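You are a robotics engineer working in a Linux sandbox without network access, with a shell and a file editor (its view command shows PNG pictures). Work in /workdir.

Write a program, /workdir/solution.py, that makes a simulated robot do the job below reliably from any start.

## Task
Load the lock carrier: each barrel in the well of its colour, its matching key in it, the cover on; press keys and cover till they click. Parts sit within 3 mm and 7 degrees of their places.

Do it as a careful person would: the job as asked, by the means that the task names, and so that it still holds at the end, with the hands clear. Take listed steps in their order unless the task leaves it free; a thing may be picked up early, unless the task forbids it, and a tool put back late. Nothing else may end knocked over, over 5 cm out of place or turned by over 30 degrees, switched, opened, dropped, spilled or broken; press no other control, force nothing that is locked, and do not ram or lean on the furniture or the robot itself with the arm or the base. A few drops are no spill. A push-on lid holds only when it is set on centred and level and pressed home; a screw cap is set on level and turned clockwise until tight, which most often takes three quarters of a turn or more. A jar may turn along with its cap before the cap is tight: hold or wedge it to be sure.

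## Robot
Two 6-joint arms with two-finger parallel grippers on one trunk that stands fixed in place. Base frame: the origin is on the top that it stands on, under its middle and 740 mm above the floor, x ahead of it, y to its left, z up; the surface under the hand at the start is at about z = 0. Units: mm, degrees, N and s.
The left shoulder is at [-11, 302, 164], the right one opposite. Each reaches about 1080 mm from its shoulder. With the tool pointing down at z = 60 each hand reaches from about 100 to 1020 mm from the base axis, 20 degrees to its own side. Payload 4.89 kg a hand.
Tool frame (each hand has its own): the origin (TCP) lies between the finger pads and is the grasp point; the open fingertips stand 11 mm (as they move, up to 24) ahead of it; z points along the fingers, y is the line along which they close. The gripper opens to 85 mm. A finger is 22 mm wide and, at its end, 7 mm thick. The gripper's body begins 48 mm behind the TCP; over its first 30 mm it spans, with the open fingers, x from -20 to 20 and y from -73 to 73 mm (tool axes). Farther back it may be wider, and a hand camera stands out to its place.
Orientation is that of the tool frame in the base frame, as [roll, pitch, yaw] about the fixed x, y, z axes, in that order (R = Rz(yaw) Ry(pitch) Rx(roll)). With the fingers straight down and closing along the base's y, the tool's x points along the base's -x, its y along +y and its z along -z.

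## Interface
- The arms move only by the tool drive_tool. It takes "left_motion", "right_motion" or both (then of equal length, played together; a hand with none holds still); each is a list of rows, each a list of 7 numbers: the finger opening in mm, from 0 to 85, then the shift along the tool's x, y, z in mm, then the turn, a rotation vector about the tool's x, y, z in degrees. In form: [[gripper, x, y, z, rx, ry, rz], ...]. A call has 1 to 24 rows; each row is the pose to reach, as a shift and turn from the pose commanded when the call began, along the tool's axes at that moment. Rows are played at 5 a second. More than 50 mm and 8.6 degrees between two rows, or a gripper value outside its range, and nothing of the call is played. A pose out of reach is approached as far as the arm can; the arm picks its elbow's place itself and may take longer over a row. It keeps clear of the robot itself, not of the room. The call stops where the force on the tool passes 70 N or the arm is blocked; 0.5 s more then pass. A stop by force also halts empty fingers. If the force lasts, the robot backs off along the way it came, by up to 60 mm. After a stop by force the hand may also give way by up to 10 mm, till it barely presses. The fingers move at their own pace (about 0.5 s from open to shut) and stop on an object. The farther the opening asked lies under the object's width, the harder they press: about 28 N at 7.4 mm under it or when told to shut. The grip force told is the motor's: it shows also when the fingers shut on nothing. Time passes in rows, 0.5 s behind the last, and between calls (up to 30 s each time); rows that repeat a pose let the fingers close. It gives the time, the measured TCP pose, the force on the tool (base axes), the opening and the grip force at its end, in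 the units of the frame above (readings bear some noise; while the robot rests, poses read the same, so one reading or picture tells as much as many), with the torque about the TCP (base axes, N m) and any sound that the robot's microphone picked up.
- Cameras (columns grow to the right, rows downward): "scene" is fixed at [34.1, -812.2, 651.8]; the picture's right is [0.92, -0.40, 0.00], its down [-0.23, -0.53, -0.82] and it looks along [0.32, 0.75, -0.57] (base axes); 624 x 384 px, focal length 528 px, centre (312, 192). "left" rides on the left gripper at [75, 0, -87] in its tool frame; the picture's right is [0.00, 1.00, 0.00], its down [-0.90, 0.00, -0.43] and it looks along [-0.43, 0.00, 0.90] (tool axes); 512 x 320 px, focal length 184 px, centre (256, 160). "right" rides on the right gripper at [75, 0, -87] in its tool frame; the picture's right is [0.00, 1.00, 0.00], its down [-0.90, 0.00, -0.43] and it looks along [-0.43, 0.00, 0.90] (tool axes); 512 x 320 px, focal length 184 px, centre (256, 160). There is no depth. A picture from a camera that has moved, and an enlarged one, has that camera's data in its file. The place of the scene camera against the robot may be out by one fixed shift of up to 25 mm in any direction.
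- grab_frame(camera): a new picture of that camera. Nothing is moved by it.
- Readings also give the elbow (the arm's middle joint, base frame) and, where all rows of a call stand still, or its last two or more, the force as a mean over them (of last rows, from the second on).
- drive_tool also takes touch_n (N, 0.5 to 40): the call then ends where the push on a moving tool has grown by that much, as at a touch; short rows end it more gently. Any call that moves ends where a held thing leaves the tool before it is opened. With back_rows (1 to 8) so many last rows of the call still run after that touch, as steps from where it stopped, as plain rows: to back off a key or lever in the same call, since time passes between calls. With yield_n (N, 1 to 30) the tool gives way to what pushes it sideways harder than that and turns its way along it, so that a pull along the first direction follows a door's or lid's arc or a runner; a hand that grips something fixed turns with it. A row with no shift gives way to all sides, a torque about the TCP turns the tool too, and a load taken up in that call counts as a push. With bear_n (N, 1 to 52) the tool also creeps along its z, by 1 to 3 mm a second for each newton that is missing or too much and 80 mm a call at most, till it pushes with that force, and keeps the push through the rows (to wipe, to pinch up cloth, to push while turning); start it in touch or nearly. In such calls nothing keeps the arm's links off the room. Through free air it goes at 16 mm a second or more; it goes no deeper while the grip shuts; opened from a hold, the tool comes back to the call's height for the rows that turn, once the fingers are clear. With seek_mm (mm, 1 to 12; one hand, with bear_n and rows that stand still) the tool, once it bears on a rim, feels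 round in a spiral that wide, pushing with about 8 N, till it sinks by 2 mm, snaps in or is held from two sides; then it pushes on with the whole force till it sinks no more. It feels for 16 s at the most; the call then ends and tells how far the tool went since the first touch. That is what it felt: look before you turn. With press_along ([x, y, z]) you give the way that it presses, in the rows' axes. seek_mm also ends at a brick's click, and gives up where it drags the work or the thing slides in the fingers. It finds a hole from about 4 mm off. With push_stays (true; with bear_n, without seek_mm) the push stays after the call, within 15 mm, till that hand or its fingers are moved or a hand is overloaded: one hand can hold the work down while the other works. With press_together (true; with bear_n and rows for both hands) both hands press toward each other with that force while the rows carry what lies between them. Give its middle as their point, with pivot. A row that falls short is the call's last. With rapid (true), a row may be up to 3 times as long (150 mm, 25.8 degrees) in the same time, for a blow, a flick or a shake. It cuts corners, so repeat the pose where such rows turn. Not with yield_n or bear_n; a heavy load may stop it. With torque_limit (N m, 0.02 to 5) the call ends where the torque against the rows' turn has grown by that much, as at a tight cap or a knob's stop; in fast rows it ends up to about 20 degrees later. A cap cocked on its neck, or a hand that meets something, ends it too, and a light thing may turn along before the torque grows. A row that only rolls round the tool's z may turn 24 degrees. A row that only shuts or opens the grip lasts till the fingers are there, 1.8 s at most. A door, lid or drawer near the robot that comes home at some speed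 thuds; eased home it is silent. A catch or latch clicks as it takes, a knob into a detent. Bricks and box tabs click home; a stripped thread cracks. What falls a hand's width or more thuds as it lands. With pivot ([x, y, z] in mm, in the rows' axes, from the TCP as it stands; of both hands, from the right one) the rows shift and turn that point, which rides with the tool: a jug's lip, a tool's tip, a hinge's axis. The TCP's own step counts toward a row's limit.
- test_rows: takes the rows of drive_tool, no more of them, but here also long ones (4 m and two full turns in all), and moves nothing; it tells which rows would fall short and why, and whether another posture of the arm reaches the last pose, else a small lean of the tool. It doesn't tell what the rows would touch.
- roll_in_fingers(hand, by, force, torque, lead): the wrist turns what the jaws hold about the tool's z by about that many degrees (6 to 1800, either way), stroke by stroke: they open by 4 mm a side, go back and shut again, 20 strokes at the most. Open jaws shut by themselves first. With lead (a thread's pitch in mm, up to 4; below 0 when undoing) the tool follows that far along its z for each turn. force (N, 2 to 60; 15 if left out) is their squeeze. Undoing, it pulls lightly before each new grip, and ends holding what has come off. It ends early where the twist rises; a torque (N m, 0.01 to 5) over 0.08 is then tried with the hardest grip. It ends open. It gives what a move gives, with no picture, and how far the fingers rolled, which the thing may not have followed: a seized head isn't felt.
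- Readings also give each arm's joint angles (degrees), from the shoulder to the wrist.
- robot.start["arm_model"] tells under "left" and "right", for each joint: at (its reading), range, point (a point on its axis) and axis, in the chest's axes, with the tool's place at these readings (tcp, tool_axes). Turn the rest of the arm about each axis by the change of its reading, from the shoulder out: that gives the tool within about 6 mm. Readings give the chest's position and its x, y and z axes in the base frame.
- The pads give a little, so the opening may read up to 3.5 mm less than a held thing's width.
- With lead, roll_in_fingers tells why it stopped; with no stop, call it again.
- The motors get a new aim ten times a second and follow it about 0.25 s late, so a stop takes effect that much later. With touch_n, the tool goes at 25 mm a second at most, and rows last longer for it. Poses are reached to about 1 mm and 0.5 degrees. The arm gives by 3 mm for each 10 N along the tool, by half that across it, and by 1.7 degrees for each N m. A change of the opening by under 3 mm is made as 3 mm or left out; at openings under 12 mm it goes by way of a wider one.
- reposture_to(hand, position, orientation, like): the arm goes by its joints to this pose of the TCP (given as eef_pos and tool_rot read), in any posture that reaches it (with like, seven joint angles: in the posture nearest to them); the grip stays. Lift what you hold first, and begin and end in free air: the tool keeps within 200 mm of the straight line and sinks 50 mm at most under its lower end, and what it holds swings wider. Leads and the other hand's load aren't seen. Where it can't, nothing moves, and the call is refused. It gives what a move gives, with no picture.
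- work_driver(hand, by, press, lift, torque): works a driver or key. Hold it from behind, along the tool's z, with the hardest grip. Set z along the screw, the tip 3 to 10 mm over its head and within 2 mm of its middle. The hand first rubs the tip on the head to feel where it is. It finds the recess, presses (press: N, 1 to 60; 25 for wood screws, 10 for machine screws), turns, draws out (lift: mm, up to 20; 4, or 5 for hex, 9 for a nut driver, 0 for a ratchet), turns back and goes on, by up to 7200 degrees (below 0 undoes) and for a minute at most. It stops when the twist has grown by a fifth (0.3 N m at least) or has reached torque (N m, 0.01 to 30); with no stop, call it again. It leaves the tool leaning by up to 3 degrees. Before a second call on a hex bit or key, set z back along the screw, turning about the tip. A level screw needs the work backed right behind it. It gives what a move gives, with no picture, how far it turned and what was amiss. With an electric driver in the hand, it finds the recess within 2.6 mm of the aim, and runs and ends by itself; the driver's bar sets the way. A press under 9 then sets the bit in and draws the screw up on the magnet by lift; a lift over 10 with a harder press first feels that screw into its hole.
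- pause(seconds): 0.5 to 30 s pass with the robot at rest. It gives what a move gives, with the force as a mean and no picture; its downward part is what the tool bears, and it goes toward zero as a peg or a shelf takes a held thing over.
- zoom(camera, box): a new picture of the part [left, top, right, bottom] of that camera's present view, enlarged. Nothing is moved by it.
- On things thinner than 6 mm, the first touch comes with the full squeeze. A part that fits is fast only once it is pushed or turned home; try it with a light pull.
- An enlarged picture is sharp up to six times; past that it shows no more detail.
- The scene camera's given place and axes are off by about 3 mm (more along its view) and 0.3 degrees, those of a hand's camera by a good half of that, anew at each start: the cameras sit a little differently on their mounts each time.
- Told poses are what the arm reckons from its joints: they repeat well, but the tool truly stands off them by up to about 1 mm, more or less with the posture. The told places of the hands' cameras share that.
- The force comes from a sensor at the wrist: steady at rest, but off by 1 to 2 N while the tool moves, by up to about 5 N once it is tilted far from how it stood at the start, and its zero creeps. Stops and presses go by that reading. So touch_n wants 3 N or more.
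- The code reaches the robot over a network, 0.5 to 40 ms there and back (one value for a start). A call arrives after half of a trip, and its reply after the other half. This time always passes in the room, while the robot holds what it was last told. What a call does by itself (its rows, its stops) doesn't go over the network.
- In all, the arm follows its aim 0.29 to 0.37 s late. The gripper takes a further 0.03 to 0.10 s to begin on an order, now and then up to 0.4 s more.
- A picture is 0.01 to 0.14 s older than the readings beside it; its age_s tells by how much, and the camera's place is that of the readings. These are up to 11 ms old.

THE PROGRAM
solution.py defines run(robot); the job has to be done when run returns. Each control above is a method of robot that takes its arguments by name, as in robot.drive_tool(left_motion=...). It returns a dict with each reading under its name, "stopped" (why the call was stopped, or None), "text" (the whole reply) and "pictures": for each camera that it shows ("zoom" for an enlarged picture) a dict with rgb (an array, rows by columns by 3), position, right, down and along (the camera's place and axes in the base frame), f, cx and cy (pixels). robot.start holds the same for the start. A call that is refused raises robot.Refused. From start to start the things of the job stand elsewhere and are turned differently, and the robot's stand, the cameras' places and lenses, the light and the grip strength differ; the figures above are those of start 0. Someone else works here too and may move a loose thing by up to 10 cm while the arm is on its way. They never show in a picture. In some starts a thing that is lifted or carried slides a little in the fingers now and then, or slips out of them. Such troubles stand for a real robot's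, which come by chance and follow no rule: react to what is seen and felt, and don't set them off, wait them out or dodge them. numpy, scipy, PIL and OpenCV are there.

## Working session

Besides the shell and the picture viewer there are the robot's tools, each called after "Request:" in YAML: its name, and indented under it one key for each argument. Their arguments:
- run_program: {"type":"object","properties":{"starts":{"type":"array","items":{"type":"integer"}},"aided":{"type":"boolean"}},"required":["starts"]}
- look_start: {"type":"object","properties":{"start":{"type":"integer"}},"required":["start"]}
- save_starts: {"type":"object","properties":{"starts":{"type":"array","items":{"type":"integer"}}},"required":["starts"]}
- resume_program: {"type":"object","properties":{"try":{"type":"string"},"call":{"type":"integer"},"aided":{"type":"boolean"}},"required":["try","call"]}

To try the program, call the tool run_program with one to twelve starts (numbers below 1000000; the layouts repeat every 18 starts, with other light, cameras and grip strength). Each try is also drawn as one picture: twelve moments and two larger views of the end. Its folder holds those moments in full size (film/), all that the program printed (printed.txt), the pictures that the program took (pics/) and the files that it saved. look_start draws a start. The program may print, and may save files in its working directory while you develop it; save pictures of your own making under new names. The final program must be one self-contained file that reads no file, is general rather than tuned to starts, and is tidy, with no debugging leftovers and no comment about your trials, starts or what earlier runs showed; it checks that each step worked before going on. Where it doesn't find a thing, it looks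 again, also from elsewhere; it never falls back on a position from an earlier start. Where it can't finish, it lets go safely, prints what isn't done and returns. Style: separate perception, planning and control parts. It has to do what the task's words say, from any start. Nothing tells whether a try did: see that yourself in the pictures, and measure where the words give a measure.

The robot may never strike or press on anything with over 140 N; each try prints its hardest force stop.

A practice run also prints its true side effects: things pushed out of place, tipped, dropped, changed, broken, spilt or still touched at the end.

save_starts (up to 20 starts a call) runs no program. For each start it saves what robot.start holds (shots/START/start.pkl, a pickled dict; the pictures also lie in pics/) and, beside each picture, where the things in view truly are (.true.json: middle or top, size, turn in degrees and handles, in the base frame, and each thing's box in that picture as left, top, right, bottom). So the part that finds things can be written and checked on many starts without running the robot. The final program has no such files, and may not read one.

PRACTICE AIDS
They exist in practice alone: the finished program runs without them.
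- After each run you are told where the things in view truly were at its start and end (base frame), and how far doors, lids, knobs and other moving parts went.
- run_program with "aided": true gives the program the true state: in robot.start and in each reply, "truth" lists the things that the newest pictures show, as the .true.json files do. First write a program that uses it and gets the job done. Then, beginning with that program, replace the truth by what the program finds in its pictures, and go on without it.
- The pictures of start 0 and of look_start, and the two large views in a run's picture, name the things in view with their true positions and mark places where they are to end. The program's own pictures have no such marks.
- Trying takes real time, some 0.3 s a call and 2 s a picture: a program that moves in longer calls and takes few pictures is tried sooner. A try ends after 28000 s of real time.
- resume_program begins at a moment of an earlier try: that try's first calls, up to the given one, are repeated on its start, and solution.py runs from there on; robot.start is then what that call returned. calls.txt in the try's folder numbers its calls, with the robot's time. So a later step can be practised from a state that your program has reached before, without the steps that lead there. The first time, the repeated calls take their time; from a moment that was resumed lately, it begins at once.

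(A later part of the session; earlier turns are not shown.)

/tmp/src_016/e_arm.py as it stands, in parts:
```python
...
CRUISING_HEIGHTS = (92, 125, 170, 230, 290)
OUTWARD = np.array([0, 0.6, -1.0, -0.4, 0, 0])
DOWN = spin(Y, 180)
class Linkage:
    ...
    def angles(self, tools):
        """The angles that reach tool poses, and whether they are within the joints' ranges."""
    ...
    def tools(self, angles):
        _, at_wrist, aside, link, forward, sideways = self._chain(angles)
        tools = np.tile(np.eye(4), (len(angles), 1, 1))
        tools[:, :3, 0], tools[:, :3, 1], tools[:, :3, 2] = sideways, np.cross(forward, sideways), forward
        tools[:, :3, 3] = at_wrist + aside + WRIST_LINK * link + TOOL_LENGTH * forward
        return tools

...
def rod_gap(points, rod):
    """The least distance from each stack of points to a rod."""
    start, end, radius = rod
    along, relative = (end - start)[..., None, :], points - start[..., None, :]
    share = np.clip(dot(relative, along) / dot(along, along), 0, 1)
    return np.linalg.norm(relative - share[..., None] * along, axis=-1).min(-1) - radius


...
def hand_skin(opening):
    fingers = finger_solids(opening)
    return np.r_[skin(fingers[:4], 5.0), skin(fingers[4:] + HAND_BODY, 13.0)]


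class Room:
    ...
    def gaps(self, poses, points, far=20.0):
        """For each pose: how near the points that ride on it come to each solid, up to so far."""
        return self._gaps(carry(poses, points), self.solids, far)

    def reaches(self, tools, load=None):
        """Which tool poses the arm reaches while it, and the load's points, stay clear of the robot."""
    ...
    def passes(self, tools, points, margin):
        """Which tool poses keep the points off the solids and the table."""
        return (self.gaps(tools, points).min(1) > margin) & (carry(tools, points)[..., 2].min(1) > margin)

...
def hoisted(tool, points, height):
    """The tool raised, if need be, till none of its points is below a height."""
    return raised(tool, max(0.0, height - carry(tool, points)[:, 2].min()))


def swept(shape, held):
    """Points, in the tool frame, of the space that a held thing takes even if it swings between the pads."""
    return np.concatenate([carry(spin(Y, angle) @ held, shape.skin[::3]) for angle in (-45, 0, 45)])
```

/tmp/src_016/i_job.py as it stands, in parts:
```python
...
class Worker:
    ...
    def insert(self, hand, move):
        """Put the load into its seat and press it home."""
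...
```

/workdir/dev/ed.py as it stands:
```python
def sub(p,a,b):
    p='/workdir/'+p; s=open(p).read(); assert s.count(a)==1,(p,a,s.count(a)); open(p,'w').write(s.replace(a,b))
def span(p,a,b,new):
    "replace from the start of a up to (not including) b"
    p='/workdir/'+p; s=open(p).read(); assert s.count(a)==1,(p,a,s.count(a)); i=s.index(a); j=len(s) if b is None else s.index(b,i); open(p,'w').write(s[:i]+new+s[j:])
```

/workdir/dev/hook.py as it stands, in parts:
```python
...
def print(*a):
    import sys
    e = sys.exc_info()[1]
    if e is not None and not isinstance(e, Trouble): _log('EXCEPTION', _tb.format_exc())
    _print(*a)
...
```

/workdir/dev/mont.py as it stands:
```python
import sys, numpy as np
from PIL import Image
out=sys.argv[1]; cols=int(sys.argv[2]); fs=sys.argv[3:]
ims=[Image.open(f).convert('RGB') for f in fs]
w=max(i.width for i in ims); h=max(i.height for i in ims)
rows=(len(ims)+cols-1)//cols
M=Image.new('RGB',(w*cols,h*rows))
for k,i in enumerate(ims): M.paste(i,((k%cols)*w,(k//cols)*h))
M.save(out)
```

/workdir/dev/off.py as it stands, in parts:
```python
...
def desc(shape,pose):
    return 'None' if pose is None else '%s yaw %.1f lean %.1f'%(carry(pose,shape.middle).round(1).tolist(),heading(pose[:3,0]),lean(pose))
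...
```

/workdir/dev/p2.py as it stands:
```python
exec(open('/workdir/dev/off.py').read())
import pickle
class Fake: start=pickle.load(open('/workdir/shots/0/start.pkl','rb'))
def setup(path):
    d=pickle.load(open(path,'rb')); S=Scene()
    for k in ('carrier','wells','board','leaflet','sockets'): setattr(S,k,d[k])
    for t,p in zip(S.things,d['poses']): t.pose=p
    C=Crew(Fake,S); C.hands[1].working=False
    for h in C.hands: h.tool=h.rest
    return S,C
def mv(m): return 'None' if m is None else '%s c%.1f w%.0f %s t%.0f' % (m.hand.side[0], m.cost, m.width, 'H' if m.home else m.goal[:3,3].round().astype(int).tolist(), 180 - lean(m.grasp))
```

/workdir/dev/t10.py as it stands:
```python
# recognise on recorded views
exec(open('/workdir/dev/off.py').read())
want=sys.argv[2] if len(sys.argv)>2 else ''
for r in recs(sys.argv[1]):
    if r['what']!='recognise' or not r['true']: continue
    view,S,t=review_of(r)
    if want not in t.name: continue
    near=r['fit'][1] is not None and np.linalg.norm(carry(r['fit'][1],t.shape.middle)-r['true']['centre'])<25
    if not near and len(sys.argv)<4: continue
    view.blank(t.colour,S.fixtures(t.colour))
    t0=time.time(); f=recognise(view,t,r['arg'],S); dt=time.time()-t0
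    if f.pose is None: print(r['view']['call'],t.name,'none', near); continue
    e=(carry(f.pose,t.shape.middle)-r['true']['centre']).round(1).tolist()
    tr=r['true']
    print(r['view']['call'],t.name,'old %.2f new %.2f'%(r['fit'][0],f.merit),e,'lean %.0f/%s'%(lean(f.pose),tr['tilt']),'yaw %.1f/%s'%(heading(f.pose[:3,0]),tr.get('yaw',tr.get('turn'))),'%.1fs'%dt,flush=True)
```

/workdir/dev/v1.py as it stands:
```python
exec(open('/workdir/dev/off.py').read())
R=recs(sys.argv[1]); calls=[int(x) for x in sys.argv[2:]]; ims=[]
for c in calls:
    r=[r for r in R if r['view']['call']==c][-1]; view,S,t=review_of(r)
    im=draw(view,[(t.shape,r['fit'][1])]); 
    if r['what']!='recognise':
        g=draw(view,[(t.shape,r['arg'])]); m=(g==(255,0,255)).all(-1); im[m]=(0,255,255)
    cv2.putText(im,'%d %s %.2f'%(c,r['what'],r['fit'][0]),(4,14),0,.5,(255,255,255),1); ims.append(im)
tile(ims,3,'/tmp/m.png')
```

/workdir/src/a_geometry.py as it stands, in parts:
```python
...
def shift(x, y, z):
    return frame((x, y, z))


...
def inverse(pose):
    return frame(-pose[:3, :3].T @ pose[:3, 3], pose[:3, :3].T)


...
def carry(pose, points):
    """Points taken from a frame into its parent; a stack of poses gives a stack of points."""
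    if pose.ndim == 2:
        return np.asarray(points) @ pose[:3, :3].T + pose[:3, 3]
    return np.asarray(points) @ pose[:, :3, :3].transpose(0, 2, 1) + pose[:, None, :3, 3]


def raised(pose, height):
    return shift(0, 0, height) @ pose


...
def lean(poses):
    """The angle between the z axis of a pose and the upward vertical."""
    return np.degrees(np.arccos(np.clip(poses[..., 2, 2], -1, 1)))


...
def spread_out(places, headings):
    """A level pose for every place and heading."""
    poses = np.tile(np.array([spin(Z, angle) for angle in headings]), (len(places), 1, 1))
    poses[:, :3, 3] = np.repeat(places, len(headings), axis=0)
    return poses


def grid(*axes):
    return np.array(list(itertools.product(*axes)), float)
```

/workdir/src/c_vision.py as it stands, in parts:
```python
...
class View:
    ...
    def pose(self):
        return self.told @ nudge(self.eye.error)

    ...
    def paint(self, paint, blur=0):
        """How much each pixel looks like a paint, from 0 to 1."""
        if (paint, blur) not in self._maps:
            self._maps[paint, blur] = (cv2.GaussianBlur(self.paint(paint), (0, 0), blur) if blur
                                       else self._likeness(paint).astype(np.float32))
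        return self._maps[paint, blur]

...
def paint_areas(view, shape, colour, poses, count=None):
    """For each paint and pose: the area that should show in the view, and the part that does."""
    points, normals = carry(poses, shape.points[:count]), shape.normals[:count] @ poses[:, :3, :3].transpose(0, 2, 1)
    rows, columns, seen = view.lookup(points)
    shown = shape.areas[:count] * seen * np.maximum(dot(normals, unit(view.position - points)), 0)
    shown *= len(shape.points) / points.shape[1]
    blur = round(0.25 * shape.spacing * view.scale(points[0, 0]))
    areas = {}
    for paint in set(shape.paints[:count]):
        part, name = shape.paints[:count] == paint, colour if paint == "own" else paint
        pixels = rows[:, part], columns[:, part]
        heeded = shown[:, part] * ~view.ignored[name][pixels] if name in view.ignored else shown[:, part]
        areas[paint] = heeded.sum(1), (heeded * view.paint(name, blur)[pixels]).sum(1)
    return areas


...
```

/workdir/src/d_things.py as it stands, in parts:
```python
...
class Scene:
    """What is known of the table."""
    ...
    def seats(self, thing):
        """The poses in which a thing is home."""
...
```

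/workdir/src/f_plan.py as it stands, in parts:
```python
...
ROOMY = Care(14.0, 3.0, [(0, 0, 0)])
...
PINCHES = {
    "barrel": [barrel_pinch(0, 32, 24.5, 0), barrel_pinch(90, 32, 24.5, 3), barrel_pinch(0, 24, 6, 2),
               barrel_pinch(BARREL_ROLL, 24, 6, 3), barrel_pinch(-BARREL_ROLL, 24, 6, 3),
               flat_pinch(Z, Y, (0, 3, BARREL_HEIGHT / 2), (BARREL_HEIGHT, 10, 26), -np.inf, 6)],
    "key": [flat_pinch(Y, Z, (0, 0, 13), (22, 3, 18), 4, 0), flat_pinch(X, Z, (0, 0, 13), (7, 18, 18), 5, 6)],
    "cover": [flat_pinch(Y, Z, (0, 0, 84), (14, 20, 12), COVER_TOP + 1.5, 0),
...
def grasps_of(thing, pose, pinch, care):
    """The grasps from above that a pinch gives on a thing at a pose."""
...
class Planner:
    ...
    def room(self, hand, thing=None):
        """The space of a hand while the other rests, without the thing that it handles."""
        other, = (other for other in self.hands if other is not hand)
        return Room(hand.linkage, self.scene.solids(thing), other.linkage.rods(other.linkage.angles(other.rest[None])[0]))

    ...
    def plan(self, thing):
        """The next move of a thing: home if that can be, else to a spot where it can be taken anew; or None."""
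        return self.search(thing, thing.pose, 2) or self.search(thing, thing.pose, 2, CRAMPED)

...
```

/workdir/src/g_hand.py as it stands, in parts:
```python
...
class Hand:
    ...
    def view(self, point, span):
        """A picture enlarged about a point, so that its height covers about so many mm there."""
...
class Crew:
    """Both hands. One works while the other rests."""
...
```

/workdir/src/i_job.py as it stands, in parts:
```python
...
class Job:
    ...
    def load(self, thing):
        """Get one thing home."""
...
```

```bash
cd /workdir; show(){ awk -F'[][ ]' -v a=$2 -v b=$3 '$2>=a && $2<=b' runs/$1/log.txt | cut -c1-165; echo; }; show 017_start1 8 26; show 017_start1 196 216; show 017_start1 380 420 | uniq; show 017_start11 333 342
```

```text
[16 t25]   carrier [171.3, -113.5, 17.0] yaw 1 lean 0 
[17 t25] TROUBLE the left arm finds no way
[18 t25] TROUBLE the left arm finds no way
[19 t25] TROUBLE the left arm finds no way
[26 t37]   calibrate 2 [-0.57, -0.4, -0.36, -0.03, -0.02, -0.0] 0.09
[26 t37]   carrier [170.5, -115.0, 17.0] yaw 1 lean 0 [-0.8, -1.4, 0.0]

[196 t331]   grip 0 w 22.0 moved [0.3, 0.1, 0.1] f [-0.4, -0.4, 0.7]
[198 t335] TROUBLE the left arm finds no way
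[201 t341]   feel True off [0.2, -0.1, 50.8] rot [0.0, 0.0, 0.0] f [0.1, -0.2, 0.1] w 22.0 clicks 0
[202 t342]   grip 29 w 28.8 moved [0.0, 0.0, 0.0] f [-0.3, -0.1, -0.3]
[204 t346] plan red key left cost 1.7 w 22 home True tilt-in-thing 0 goal [81.0, -108.0, 57.0] tool lean 0 cpu 1.0
[207 t348]   GONE red key [281.0, 0.0, 0.0]
[208 t348]       recognise error [0.2, -0.3, -0.5] lean 90/90
[208 t348]   place red key 0.85 [354.2, -73.3, 3.5] yaw -57 lean 90 seat -
[209 t348]       recognise error [0.3, -0.2, -0.5] lean 90/90
[209 t348]   place red key 0.87 [354.3, -73.2, 3.5] yaw -58 lean 90 seat -
[209 t348] plan red key left cost 14.7 w 22 home True tilt-in-thing 60 goal [81.0, -108.0, 57.0] tool lean 60 cpu 0.2
[213 t352]       recognise error [0.3, -0.9, -0.5] lean 90/90
[213 t352]   place red key 0.86 [354.3, -73.9, 3.5] yaw -71 lean 90 seat -
[213 t352] plan red key left cost 12.9 w 22 home True tilt-in-thing 60 goal [81.0, -108.0, 57.0] tool lean 60 cpu 0.3
[215 t357]   feel False off [-0.1, 0.1, -0.4] rot [0.1, 0.1, 0.0] f [0.8, 0.7, -0.7] w 35.6 clicks 0
[216 t358]   grip 0 w 22.0 moved [-0.0, 0.1, -0.1] f [1.0, 0.1, 0.1]

[380 t620]   grip 77 w 77.2 moved [0.1, 0.0, 0.0] f [1.2, 1.0, -0.1]
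[382 t624] plan cover right cost 2.1 w 14 home True tilt-in-thing 0 goal [171.0, -116.0, 16.0] tool lean 0 cpu 0.5
[386 t628]       recognise error [1.3, -0.6, -0.5] lean 0/0
[386 t628]   place cover 0.67 [300.3, 360.4, 46.5] yaw 1 lean 0 seat -
[387 t628]       recognise error [1.0, -0.6, -0.5] lean 0/0
[387 t628]   place cover 0.68 [300.0, 360.4, 46.5] yaw 1 lean 0 seat -
[387 t628] plan cover right cost 0.0 w 14 home True tilt-in-thing 0 goal [171.0, -116.0, 16.0] tool lean 0 cpu 0.4
[389 t635]   feel False off [0.3, 0.2, -0.3] rot [0.0, 0.1, -0.0] f [0.3, -0.3, 0.5] w 28.1 clicks 5
[390 t636]   grip 0 w 14.0 moved [0.3, 0.0, -0.1] f [-0.4, -0.3, 0.5]
[392 t640] TROUBLE the right arm finds no way
[394 t651]   feel True off [0.6, 0.0, 101.8] rot [0.0, 0.0, 0.0] f [0.5, -0.1, -1.4] w 14.0 clicks 5
[395 t652]   grip 21 w 21.2 moved [0.0, 0.0, -0.1] f [0.3, -0.4, 0.4]
[397 t656] TROUBLE the right arm finds no way
[397 t656] visited (np.float64(300.2), np.float64(359.9), 0) board [258.2, 209.9, 4.5] yaw 84 lean 0 leaflet [445.0, -185.0] missing ['cover']
[397 t656] TROUBLE the right arm finds no way
[397 t656] visited (np.float64(300.2), np.float64(359.9), 100) board [258.2, 209.9, 4.5] yaw 84 lean 0 leaflet [445.0, -185.0] missing ['cover']
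[404 t669]       recognise error [0.2, 0.3, -0.5] lean 0/0
[404 t669]   place cover 0.80 [300.2, 360.3, 46.5] yaw 1 lean 0 seat -
[405 t669] visited (np.float64(300.2), np.float64(359.9), -100) board [258.2, 209.9, 4.5] yaw 84 lean 0 leaflet [445.0, -185.0] missing []
[405 t669] plan cover right cost 2.2 w 14 home True tilt-in-thing 0 goal [171.0, -116.0, 16.0] tool lean 0 cpu 0.7
[409 t675]       recognise error [-0.4, 0.2, -0.5] lean 0/0
[409 t675]   place cover 0.75 [299.6, 360.2, 46.5] yaw -179 lean 0 seat -
[409 t675] plan cover right cost 0.0 w 14 home True tilt-in-thing 0 goal [171.0, -116.0, 16.0] tool lean 0 cpu 0.7
[411 t681]   feel False off [-0.3, 0.3, -0.2] rot [0.0, 0.2, 0.1] f [0.1, 0.3, 0.3] w 27.6 clicks 5
[412 t682]   grip 0 w 14.0 moved [-0.2, 0.3, 0.0] f [0.2, 1.0, 0.8]
[414 t686] TROUBLE the right arm finds no way
[416 t697]   feel True off [0.6, -0.3, 101.6] rot [0.0, -0.1, 0.0] f [0.3, 0.1, -1.2] w 14.0 clicks 5
[417 t698]   grip 21 w 21.2 moved [0.0, 0.0, 0.0] f [0.2, 0.6, 0.8]
[419 t702] TROUBLE the right arm finds no way
[419 t702] visited (np.float64(299.6), np.float64(360.1), 0) board [258.2, 209.9, 4.5] yaw 84 lean 0 leaflet [445.0, -185.0] missing ['cover']
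[419 t702] TROUBLE the right arm finds no way
[419 t702] visited (np.float64(299.6), np.float64(360.1), 100) board [258.2, 209.9, 4.5] yaw 84 lean 0 leaflet [445.0, -185.0] missing ['cover']

[334 t508]       fit_seated error [0.9, 0.5, 0.4] lean 0/0
[334 t508]   place white key 0.74 [355.9, -130.5, 59.4] yaw -29 lean 0 seat [0.6, 0.7, 0.4, -0.1, -0.1, 0.1]
[334 t508] plan cover None cpu 5.4
[334 t508] TROUBLE no hand can take it where it is
[338 t517]   place cover 0.00 [272.2, -94.3, 62.5] yaw -29 lean 0 seat [-0.2, 0.1, -0.0, -0.1, -0.1, -0.0]
```

```bash
cd /workdir; sed -n '196,199p;391,394p' runs/017_start1/calls.txt | cut -c1-220; sed -n '16,20p' runs/017_start1/calls.txt | cut -c1-200; cat dev/p4.py; python dev/v1.py runs/017_start10 324 335 330; cp /tmp/m.png /tmp/m1.png; python dev/v1.py runs/017_start4 335 341 347; python dev/mont.py /tmp/m2.png 1 /tmp/m1.png /tmp/m.png
```

```text
196 331.0 s drive_tool
197 332.9 s drive_tool
198 334.6 s drive_tool
199 335.4 s test_rows
391 638.0 s drive_tool
392 640.1 s drive_tool
393 647.1 s drive_tool
394 650.6 s drive_tool
16 27.4 s zoom
17 30.3 s test_rows
18 30.3 s test_rows
19 30.4 s test_rows
20 30.4 s test_rows
exec(open('/workdir/dev/p2.py').read())
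S,C=setup(sys.argv[1]); k=int(sys.argv[2]); P=C.planner
for t in S.things[:k]: t.pose=S.seats(t)[0]; t.seated=True
t=S.things[k]; S.place(t,Fit(1,t.pose)); print(t.name,desc(t.shape,t.pose))
for pinch in PINCHES[t.kind.name]:
    g=grasps_of(t,t.pose,pinch); print('pinch',pinch.axis.round(2),pinch.middle.round(),len(g.tools))
    for h in C.hands:
        room=P.room(h,t); T=t.pose@g.tools; op=opening_for(g.width,14)
        for a,b in zip(g.tools,T):
            b=b[None]
            r=[bool(room.reaches(p)[0]) for p in (b,b@shift(0,0,-LOOK_BACK),raised(b,90))]
            if not r[0]: continue
            st=[(b@shift(0,0,-k),op) for k in (0,15,40,LOOK_BACK)]+[(raised(b,u),round(g.width)) for u in (0,20,50)]
            print('  ',h.side,'tilt',int(180-lean(a)),'lean',int(180-lean(b[0])),r,[round(float(room.gaps(raised(p,2.5),hand_skin(o)).min())) for p,o in st],[round(float(carry(p,hand_skin(o))[...,2].min()),1) for p,o in st][::4], stance_costs(room,b,g.width,op,3.0).round(1))
print(mv(P.plan(t)))
```

View /tmp/m2.png

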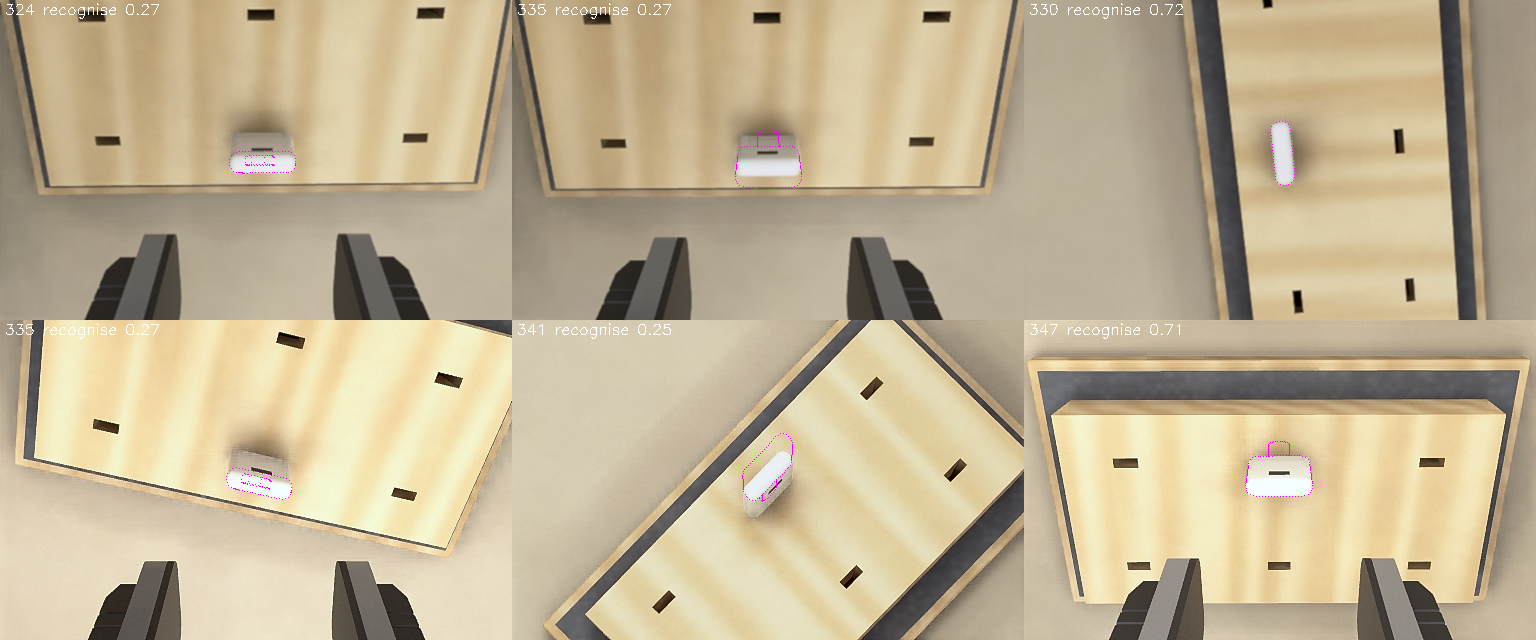

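```bash
cd /workdir; python - <<'E'
import sys; sys.path.insert(0,'/workdir/dev')
from ed import *
sub('src/c_vision.py','''        areas[paint] = heeded.sum(1), (heeded * view.paint(name, blur)[pixels]).sum(1)
''','''        likeness = view.paint(name, blur)[pixels]
        if name == "white":  # upright white faces take on the tint of the table
            likeness = np.maximum(likeness, 0.5 * (normals[:, part, 2] < 0.5) * view.paint("table", blur)[pixels])
        areas[paint] = heeded.sum(1), (heeded * likeness).sum(1)
''')
E
cat > dev/p7.py <<'E'
exec(open('/workdir/dev/p2.py').read())
S,C=setup('runs/017_start1/scene.pkl'); P=C.planner
for t in S.things[:12]: t.pose=S.seats(t)[0]; t.seated=True
t=S.things[12]; t.pose=shift(300,360,0); h=C.hands[1]; C.hands[0].working=False; h.working=True
m=P.plan(t); print(mv(m)); room=P.room(h,t)
held=inverse(m.grasp); load=swept(t.shape,held); points=np.r_[hand_skin(14),load]
start=hoisted(t.pose@m.grasp,load,92); goal=hoisted(m.goal@m.grasp,points,92)
for height in CRUISING_HEIGHTS:
    first,last=(hoisted(p,points,height) for p in (start,goal))
    ends,reached=h.linkage.angles(np.array([first,last])); lowest=room.gaps(np.array([first,last]),points).min()
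    print(height,first[:3,3].round(),reached,lowest,np.degrees(ends).round())
    for bulge in (0,.3,.6):
        share=np.linspace(0,1,int(np.abs(ends[1]-ends[0]).max()/0.04)+3)[1:,None]
        A=h.linkage.tools(ends[0]+share*(ends[1]-ends[0])+bulge*np.sin(np.pi*share)*OUTWARD)
        f=lambda v:''.join('.x'[int(not x)] for x in v)
        print('  ',f(room.passes(A,points,min(15,lowest-1))),f(room.reaches(A)),f(room.reaches(A,load)))
E
export OMP_NUM_THREADS=1; python dev/p7.py; (python dev/t10.py runs/017_start10 white > /tmp/a.txt &  python dev/t10.py runs/017_start4 white > /tmp/b.txt; wait); cat /tmp/a.txt /tmp/b.txt
```

```text
r c2.0 w14 H t0
92 [300. 360. 247.] [ True  True] 11.0 [[ 63.  48.  37.  84.   0.  63.]
 [ 46. -27. 125.  98.   0.  45.]]
   ........................................ xxxxx................................... xxxxxx..................................
   ........................................ xxxxxxxxx............................... xxxxxxxxx...............................
   ........................................ xxxxxxxxxxxxxx.......................... xxxxxxxxxxxxxx..........................
125 [300. 360. 280.] [ True  True] 20.0 [[ 63.  49.  29.  78.   0.  63.]
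 [ 46. -28. 120.  93.   0.  45.]]
   ......................................... xxxxx.................................... xxxxx....................................
   ......................................... xxxxxxxxx................................ xxxxxxxxx................................
   ......................................... xxxxxxxxxxxxxx........................... xxxxxxxxxxxxxx...........................
170 [300. 360. 325.] [False  True] 20.0 [[ 63.  54.  13.  67.   0.  63.]
 [ 46. -27. 114.  86.   0.  45.]]
   ............................................. xxxxxxx...................................... xxxxxxx......................................
   ............................................. xxxxxxxxxx................................... xxxxxxxxxx...................................
   ............................................. xxxxxxxxxxxxxx............................... xxxxxxxxxxxxxx...............................
230 [300. 360. 385.] [False  True] 20.0 [[ 63.  57.   0.  57.   0.  63.]
 [ 46. -26. 104.  78.   0.  45.]]
   ............................................... xxxxxxx........................................ xxxxxxx........................................
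   ............................................... xxxxxxxxxxxxx.................................. xxxxxxxxxxxxx..................................
   ............................................... xxxxxxxxxxxxxxxxxxxxxx......................... xxxxxxxxxxxxxxxxxxxxxx.........................
290 [300. 360. 445.] [False  True] 20.0 [[ 63.  53.   0.  53.   0.  63.]
 [ 46. -24.  94.  70.   0.  45.]]
   .......................................... xxxxxxx................................... xxxxxxx...................................
   .......................................... xxxxxxxxxxxxx............................. xxxxxxxxxxxxx.............................
   .......................................... xxxxxxxxxxxxxxxxxxxxxx.................... xxxxxxxxxxxxxxxxxxxxxx....................
27 white barrel old 0.55 new 0.55 [-1.4, 0.5, -0.5] lean 0/0 yaw -54.3/-55.0 3.5s
47 white key old 0.51 new 0.65 [-1.2, -0.3, 0.0] lean 0/0 yaw 95.5/-84.0 0.9s
164 white barrel old 0.78 new 0.79 [-0.2, 0.8, -0.5] lean 0/0 yaw -54.8/-55.0 1.5s
324 white key old 0.27 new 0.61 [0.6, 0.7, 0.0] lean 0/0 yaw 96.1/-84.0 4.5s
330 white key old 0.72 new 0.72 [0.3, 0.4, -0.0] lean 0/0 yaw 95.8/-84.0 0.9s
335 white key old 0.27 new 0.62 [0.8, 0.4, -0.0] lean 0/0 yaw 96.1/-84.0 4.5s
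27 white barrel old 0.73 new 0.73 [-0.3, 0.3, -0.5] lean 0/0 yaw -77.8/-78.0 1.5s
47 white key old 0.37 new 0.66 [0.5, 0.2, 0.0] lean 0/0 yaw -88.8/-89.0 1.1s
50 white key old 0.35 new 0.64 [0.6, 0.3, -0.0] lean 0/0 yaw 91.2/-89.0 4.7s
196 white barrel old 0.82 new 0.82 [-0.1, -0.6, -0.5] lean 0/0 yaw -78.2/-78.0 1.5s
335 white key old 0.27 new 0.50 [0.4, 0.2, -0.0] lean 0/0 yaw 90.9/-89.0 4.6s
341 white key old 0.25 new 0.73 [-0.2, 0.3, 0.0] lean 0/0 yaw 90.7/-89.0 1.0s
343 white key old 0.51 new 0.72 [-0.2, 0.3, 0.0] lean 0/0 yaw 90.9/-89.0 1.0s
347 white key old 0.71 new 0.75 [-0.3, -0.3, 0.0] lean 0/0 yaw 91.1/-89.0 1.0s
```

```bash
cd /workdir; ls runs/017_start5/pics | sed -n '1,400p' | grep png | grep -n left | head -3; python - <<'E'
import glob,json,numpy as np
from PIL import Image
# wide pictures taken furthest to each side
best=[]
for run in sorted(glob.glob('/workdir/runs/017_*')):
    c=[]
    for f in glob.glob(run+'/pics/*_left.json')+glob.glob(run+'/pics/*_right.json'):
        j=json.load(open(f)); p=j.get('position')
        if p and p[2]>380: c.append((p[1],p[2],f))
    c.sort(); print(run,[(round(a),round(b),f[-14:]) for a,b,f in (c[0],c[-1])]); best+=[c[-1][2][:-5]+'.png']
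fs=best+[f'/workdir/shots/{k}/pics/'+n for k in (0,5,11) for n in ('000_right.png',)]
ims=[Image.open(f).convert('RGB').resize((512,320)) for f in fs]
M=Image.new('RGB',(1536,960))
for i,m in enumerate(ims): M.paste(m,(i%3*512,i//3*320))
M.save('/tmp/m.png')
E
```

```text
1:000_left.png
4:008_left.png
6:013_left.png
/workdir/runs/017_start0 [(-465, 384, '000_right.json'), (190, 450, '/040_left.json')]
/workdir/runs/017_start1 [(-289, 450, '/019_left.json'), (356, 450, '449_right.json')]
/workdir/runs/017_start10 [(-770, 441, '000_right.json'), (190, 450, '/041_left.json')]
/workdir/runs/017_start11 [(-380, 410, '000_right.json'), (193, 450, '484_right.json')]
/workdir/runs/017_start4 [(-507, 406, '000_right.json'), (190, 450, '/039_left.json')]
/workdir/runs/017_start5 [(-288, 450, '/056_left.json'), (359, 450, '/460_left.json')]
```

View /tmp/m.png

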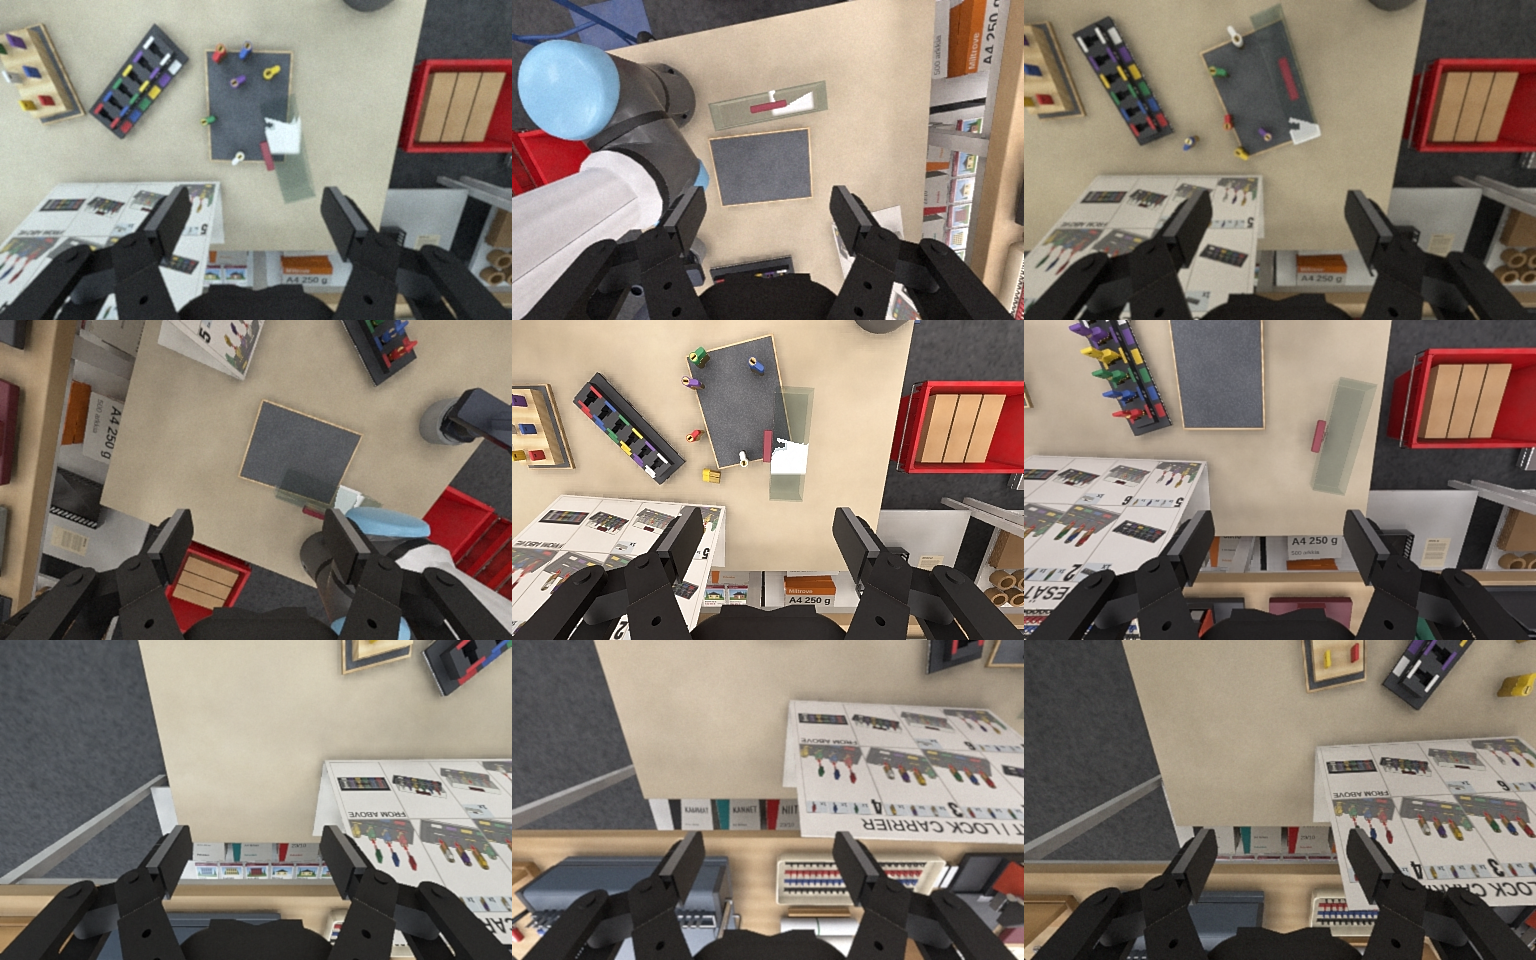

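```bash
cd /workdir; cat > dev/p8.py <<'E'
exec(open('/workdir/dev/p2.py').read())
S,C=setup('runs/017_start11/scene.pkl'); P=C.planner
for t in S.things[:12]: t.pose=S.seats(t)[0]; t.seated=True
t=S.things[12]; print(desc(t.shape,t.pose),carry(t.pose,(0,0,84)))
L,R=C.hands
for rest in [(490,430,330),(480,560,360),(400,680,360),(200,800,360),(-100,850,360)]:
    L.rest=shift(*rest)@DOWN; a=L.linkage.angles(L.rest[None]); room=P.room(R,t)
    g=grasps_of(t,t.pose,PINCHES['cover'][1],ROOMY); T=t.pose@g.tools
    out=[]
    for b in T:
        ang,ok=R.linkage.angles(b[None])
        if not ok[0]: continue
        rods=R.linkage.rods(ang); worst=(1e9,)
        for k,(s,e,r) in enumerate(rods[2:],2):
            pts=s[:,None]+np.linspace(0,1,12)[:,None]*(e-s)[:,None]
            for j,rod in enumerate(room.rods): worst=min(worst,(round(float(rod_gap(pts,rod)[0]-r)),k,j-2))
        out.append((int(180-lean(b)),worst))
    print(rest,np.degrees(a[0][0]).round(),a[1],out)
E
python dev/p8.py
```

```text
[168.1, 275.8, 37.0] yaw -176.3 lean 90.0 [165.71313206 313.1743039   37.00015136]
(490, 430, 330) [ 19. -11. 103.  91.  -0.  19.] [ True] [(0, (-41, 7, 1)), (14, (-46, 4, 2)), (29, (-25, 8, 1)), (29, (-25, 8, 1)), (14, (-46, 4, 2)), (0, (-41, 7, 1))]
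(480, 560, 360) [36. -9. 97. 87. -0. 36.] [ True] [(0, (-82, 7, 1)), (14, (-85, 4, 2)), (29, (-65, 10, 1)), (29, (-56, 5, 2)), (14, (-85, 4, 2)), (0, (-82, 7, 1))]
(400, 680, 360) [ 56. -12.  98.  87.  -0.  56.] [ True] [(0, (-87, 5, 2)), (14, (-102, 7, 1)), (29, (-75, 7, 1)), (29, (-75, 7, 1)), (14, (-102, 7, 1)), (0, (-87, 5, 2))]
(200, 800, 360) [ 89. -15. 101.  86.  -0.  89.] [ True] [(0, (-32, 6, 2)), (14, (-66, 6, 2)), (29, (-83, 7, 1)), (29, (-83, 7, 1)), (14, (-66, 6, 2)), (0, (-58, 10, 1))]
(-100, 850, 360) [127.  -7.  95.  88.  -0. 127.] [ True] [(0, (20, 8, 0)), (14, (1, 6, 2)), (29, (-60, 6, 2)), (29, (-60, 6, 2)), (14, (-15, 10, 1)), (0, (-5, 10, 1))]
```

```bash
cd /workdir; cat > dev/p9.py <<'E'
exec(open('/workdir/dev/p2.py').read())
S=Scene(); C=Crew(Fake,S); P=C.planner; L,R=C.hands
print(np.degrees(L.linkage.low).round(),np.degrees(L.linkage.high).round())
xs=np.arange(100,501,30); ys=np.arange(-540,541,30)
def cover(rests):
    M=np.zeros((len(xs),len(ys)),int)
    for h,o,bit in ((L,R,1),(R,L,2)):
        o.rest=rests[o.side]; room=P.room(h)
        for i,x in enumerate(xs):
            T=spread_out(grid([x],ys,[35]),range(0,360,45))@DOWN
            ok=room.reaches(T)&room.reaches(raised(T,110))&room.reaches(raised(T,215))
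            M[i]+=bit*(ok.reshape(len(ys),-1).sum(1)>=4)
    return M
def rest(h,hd,sh,el):
    s=-h.linkage.inward
    return h.linkage.tools(np.radians([[s*hd,sh,el,sh+el,0,s*hd]]))[0]
maps=[]
for cand in [(19,-11,103),(0,-10,45),(-15,-10,45),(-30,-10,45),(-15,-25,55)]:
    r={h.side:rest(h,*cand) for h in C.hands}; print(cand,r['left'][:3,3].round(),L.linkage.angles(r['left'][None])[1],P.room(L).reaches(r['left'][None]))
    maps.append(cover(r))
for i,x in enumerate(xs): print('%3d '%x+' | '.join(''.join(' lr#'[v] for v in M[i]) for M in maps))
E
python dev/p9.py
```

```text
[-167.  -92.    5.  -63.  -69. -172.] [167. 109. 161. 270.  69. 172.]
(19, -11, 103) [492. 427. 325.] [ True] [ True]
(0, -10, 45) [311. 286. 662.] [ True] [ True]
(-15, -10, 45) [268. 226. 662.] [ True] [ True]
(-30, -10, 45) [211. 178. 662.] [ True] [ True]
(-15, -25, 55) [138. 261. 647.] [ True] [ True]
100              r##     ##l              |              r##     ##l              |              ###     ###              |             l###     ###r             |              ###     ###             
130             rr#########ll             |             rr#########ll             |             #############             |           ll#############rr           |             #############            
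160             rr#########ll             |             r###########l             |            l#############r            |          lll#############rrr          |            l#############r           
190            rr###########ll            |            r#############l            |         lll###############rrr         |        llll###############rrrr        |         lll###############rrr        
220            r#############l            |       lllll###############rrrrr       |      llllll###############rrrrrr      |      llllll###############rrrrrr      |      llllll###############rrrrrr     
250       l   r###############l   r       |      lllll#################rrrrr      |      lllll#################rrrrr      |      lllll#################rrrrr      |      lllll#################rrrrr     
280 r      l#####################r      l | r    lll#####################rrr    l | r    lll#####################rrr    l | r    lll#####################rrr    l | r    lll#####################rrr    l
310 rrrrrrrr#####################llllllll | rrrrr###########################lllll | rrrrr###########################lllll | rrrrr###########################lllll | rrrrr###########################lllll
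340 rrrrrrrrr###################lllllllll | rrrrrr#########################llllll | rrrrrr#########################llllll | rrrrrr#########################llllll | rrrrrr#########################llllll
370 rrrrrrrrr###################lllllllll | rrrrrr#########################llllll | rrrrrr#########################llllll | rrrrrr#########################llllll | rrrrrr#########################llllll
400 rrrrrrrrr###################lllllllll | rrrrrrr#######################lllllll | rrrrrrr#######################lllllll | rrrrrrr#######################lllllll | rrrrrrr#######################lllllll
430 rrrrrrrrr###################lllllllll | rrrrrrr#######################lllllll | rrrrrrr#######################lllllll | rrrrrrr#######################lllllll | rrrrrrr#######################lllllll
460 rrrrrrrrr###################lllllllll | rrrrrrrr######################lllllll | rrrrrrrr######################lllllll | rrrrrrrr######################lllllll | rrrrrrrr######################lllllll
490 rrrrrrrrr###################lllllllll | rrrrrrrr#####################llllllll | rrrrrrrr#####################llllllll | rrrrrrrr#####################llllllll | rrrrrrrr#####################llllllll
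```

```bash
cd /workdir; ls; wc -l src/*.py dev/*; cat dev/build.sh
```

```text
dev
pics
runs
shots
solution.py
src
start0
survey.py
survey.txt
   117 src/a_geometry.py
   245 src/b_shapes.py
   360 src/c_vision.py
   329 src/d_things.py
   163 src/e_arm.py
   224 src/f_plan.py
   162 src/g_hand.py
   198 src/h_lookout.py
   249 src/i_job.py
     1 dev/build.sh
    44 dev/c1.py
     1 dev/cal4.pkl
     5 dev/ed.py
   109 dev/hook.py
     0 dev/layouts.json
    18 dev/m1.py
    51 dev/m2.py
    46 dev/m3.py
     9 dev/mont.py
    34 dev/off.py
    12 dev/p1.py
    11 dev/p2.py
    10 dev/p3.py
    15 dev/p4.py
     9 dev/p5.py
    14 dev/p6.py
    16 dev/p7.py
    18 dev/p8.py
    21 dev/p9.py
    21 dev/r1.py
    38 dev/r2.py
   529 dev/reachS.pkl
    25 dev/t1.py
    15 dev/t10.py
    12 dev/t11.py
    17 dev/t2.py
    29 dev/t3.py
    37 dev/t4.py
     9 dev/t5.py
    10 dev/t6.py
    18 dev/t7.py
    22 dev/t8.py
    18 dev/t9.py
    32 dev/tools.py
     9 dev/v1.py
    15 dev/v2.py
    20 dev/x1.py
    38 dev/x2.py
    39 dev/x3.py
    29 dev/x4.py
    55 dev/x5.py
    66 dev/x6.py
    28 dev/x7.py
    40 dev/x8.py
    56 dev/xlib.py
  3718 total
cd /workdir; cat src/[a-z]_*.py > solution.py; for f in "$@"; do cat dev/$f.py >> solution.py; done; python -c "import solution" && wc -l solution.py
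```

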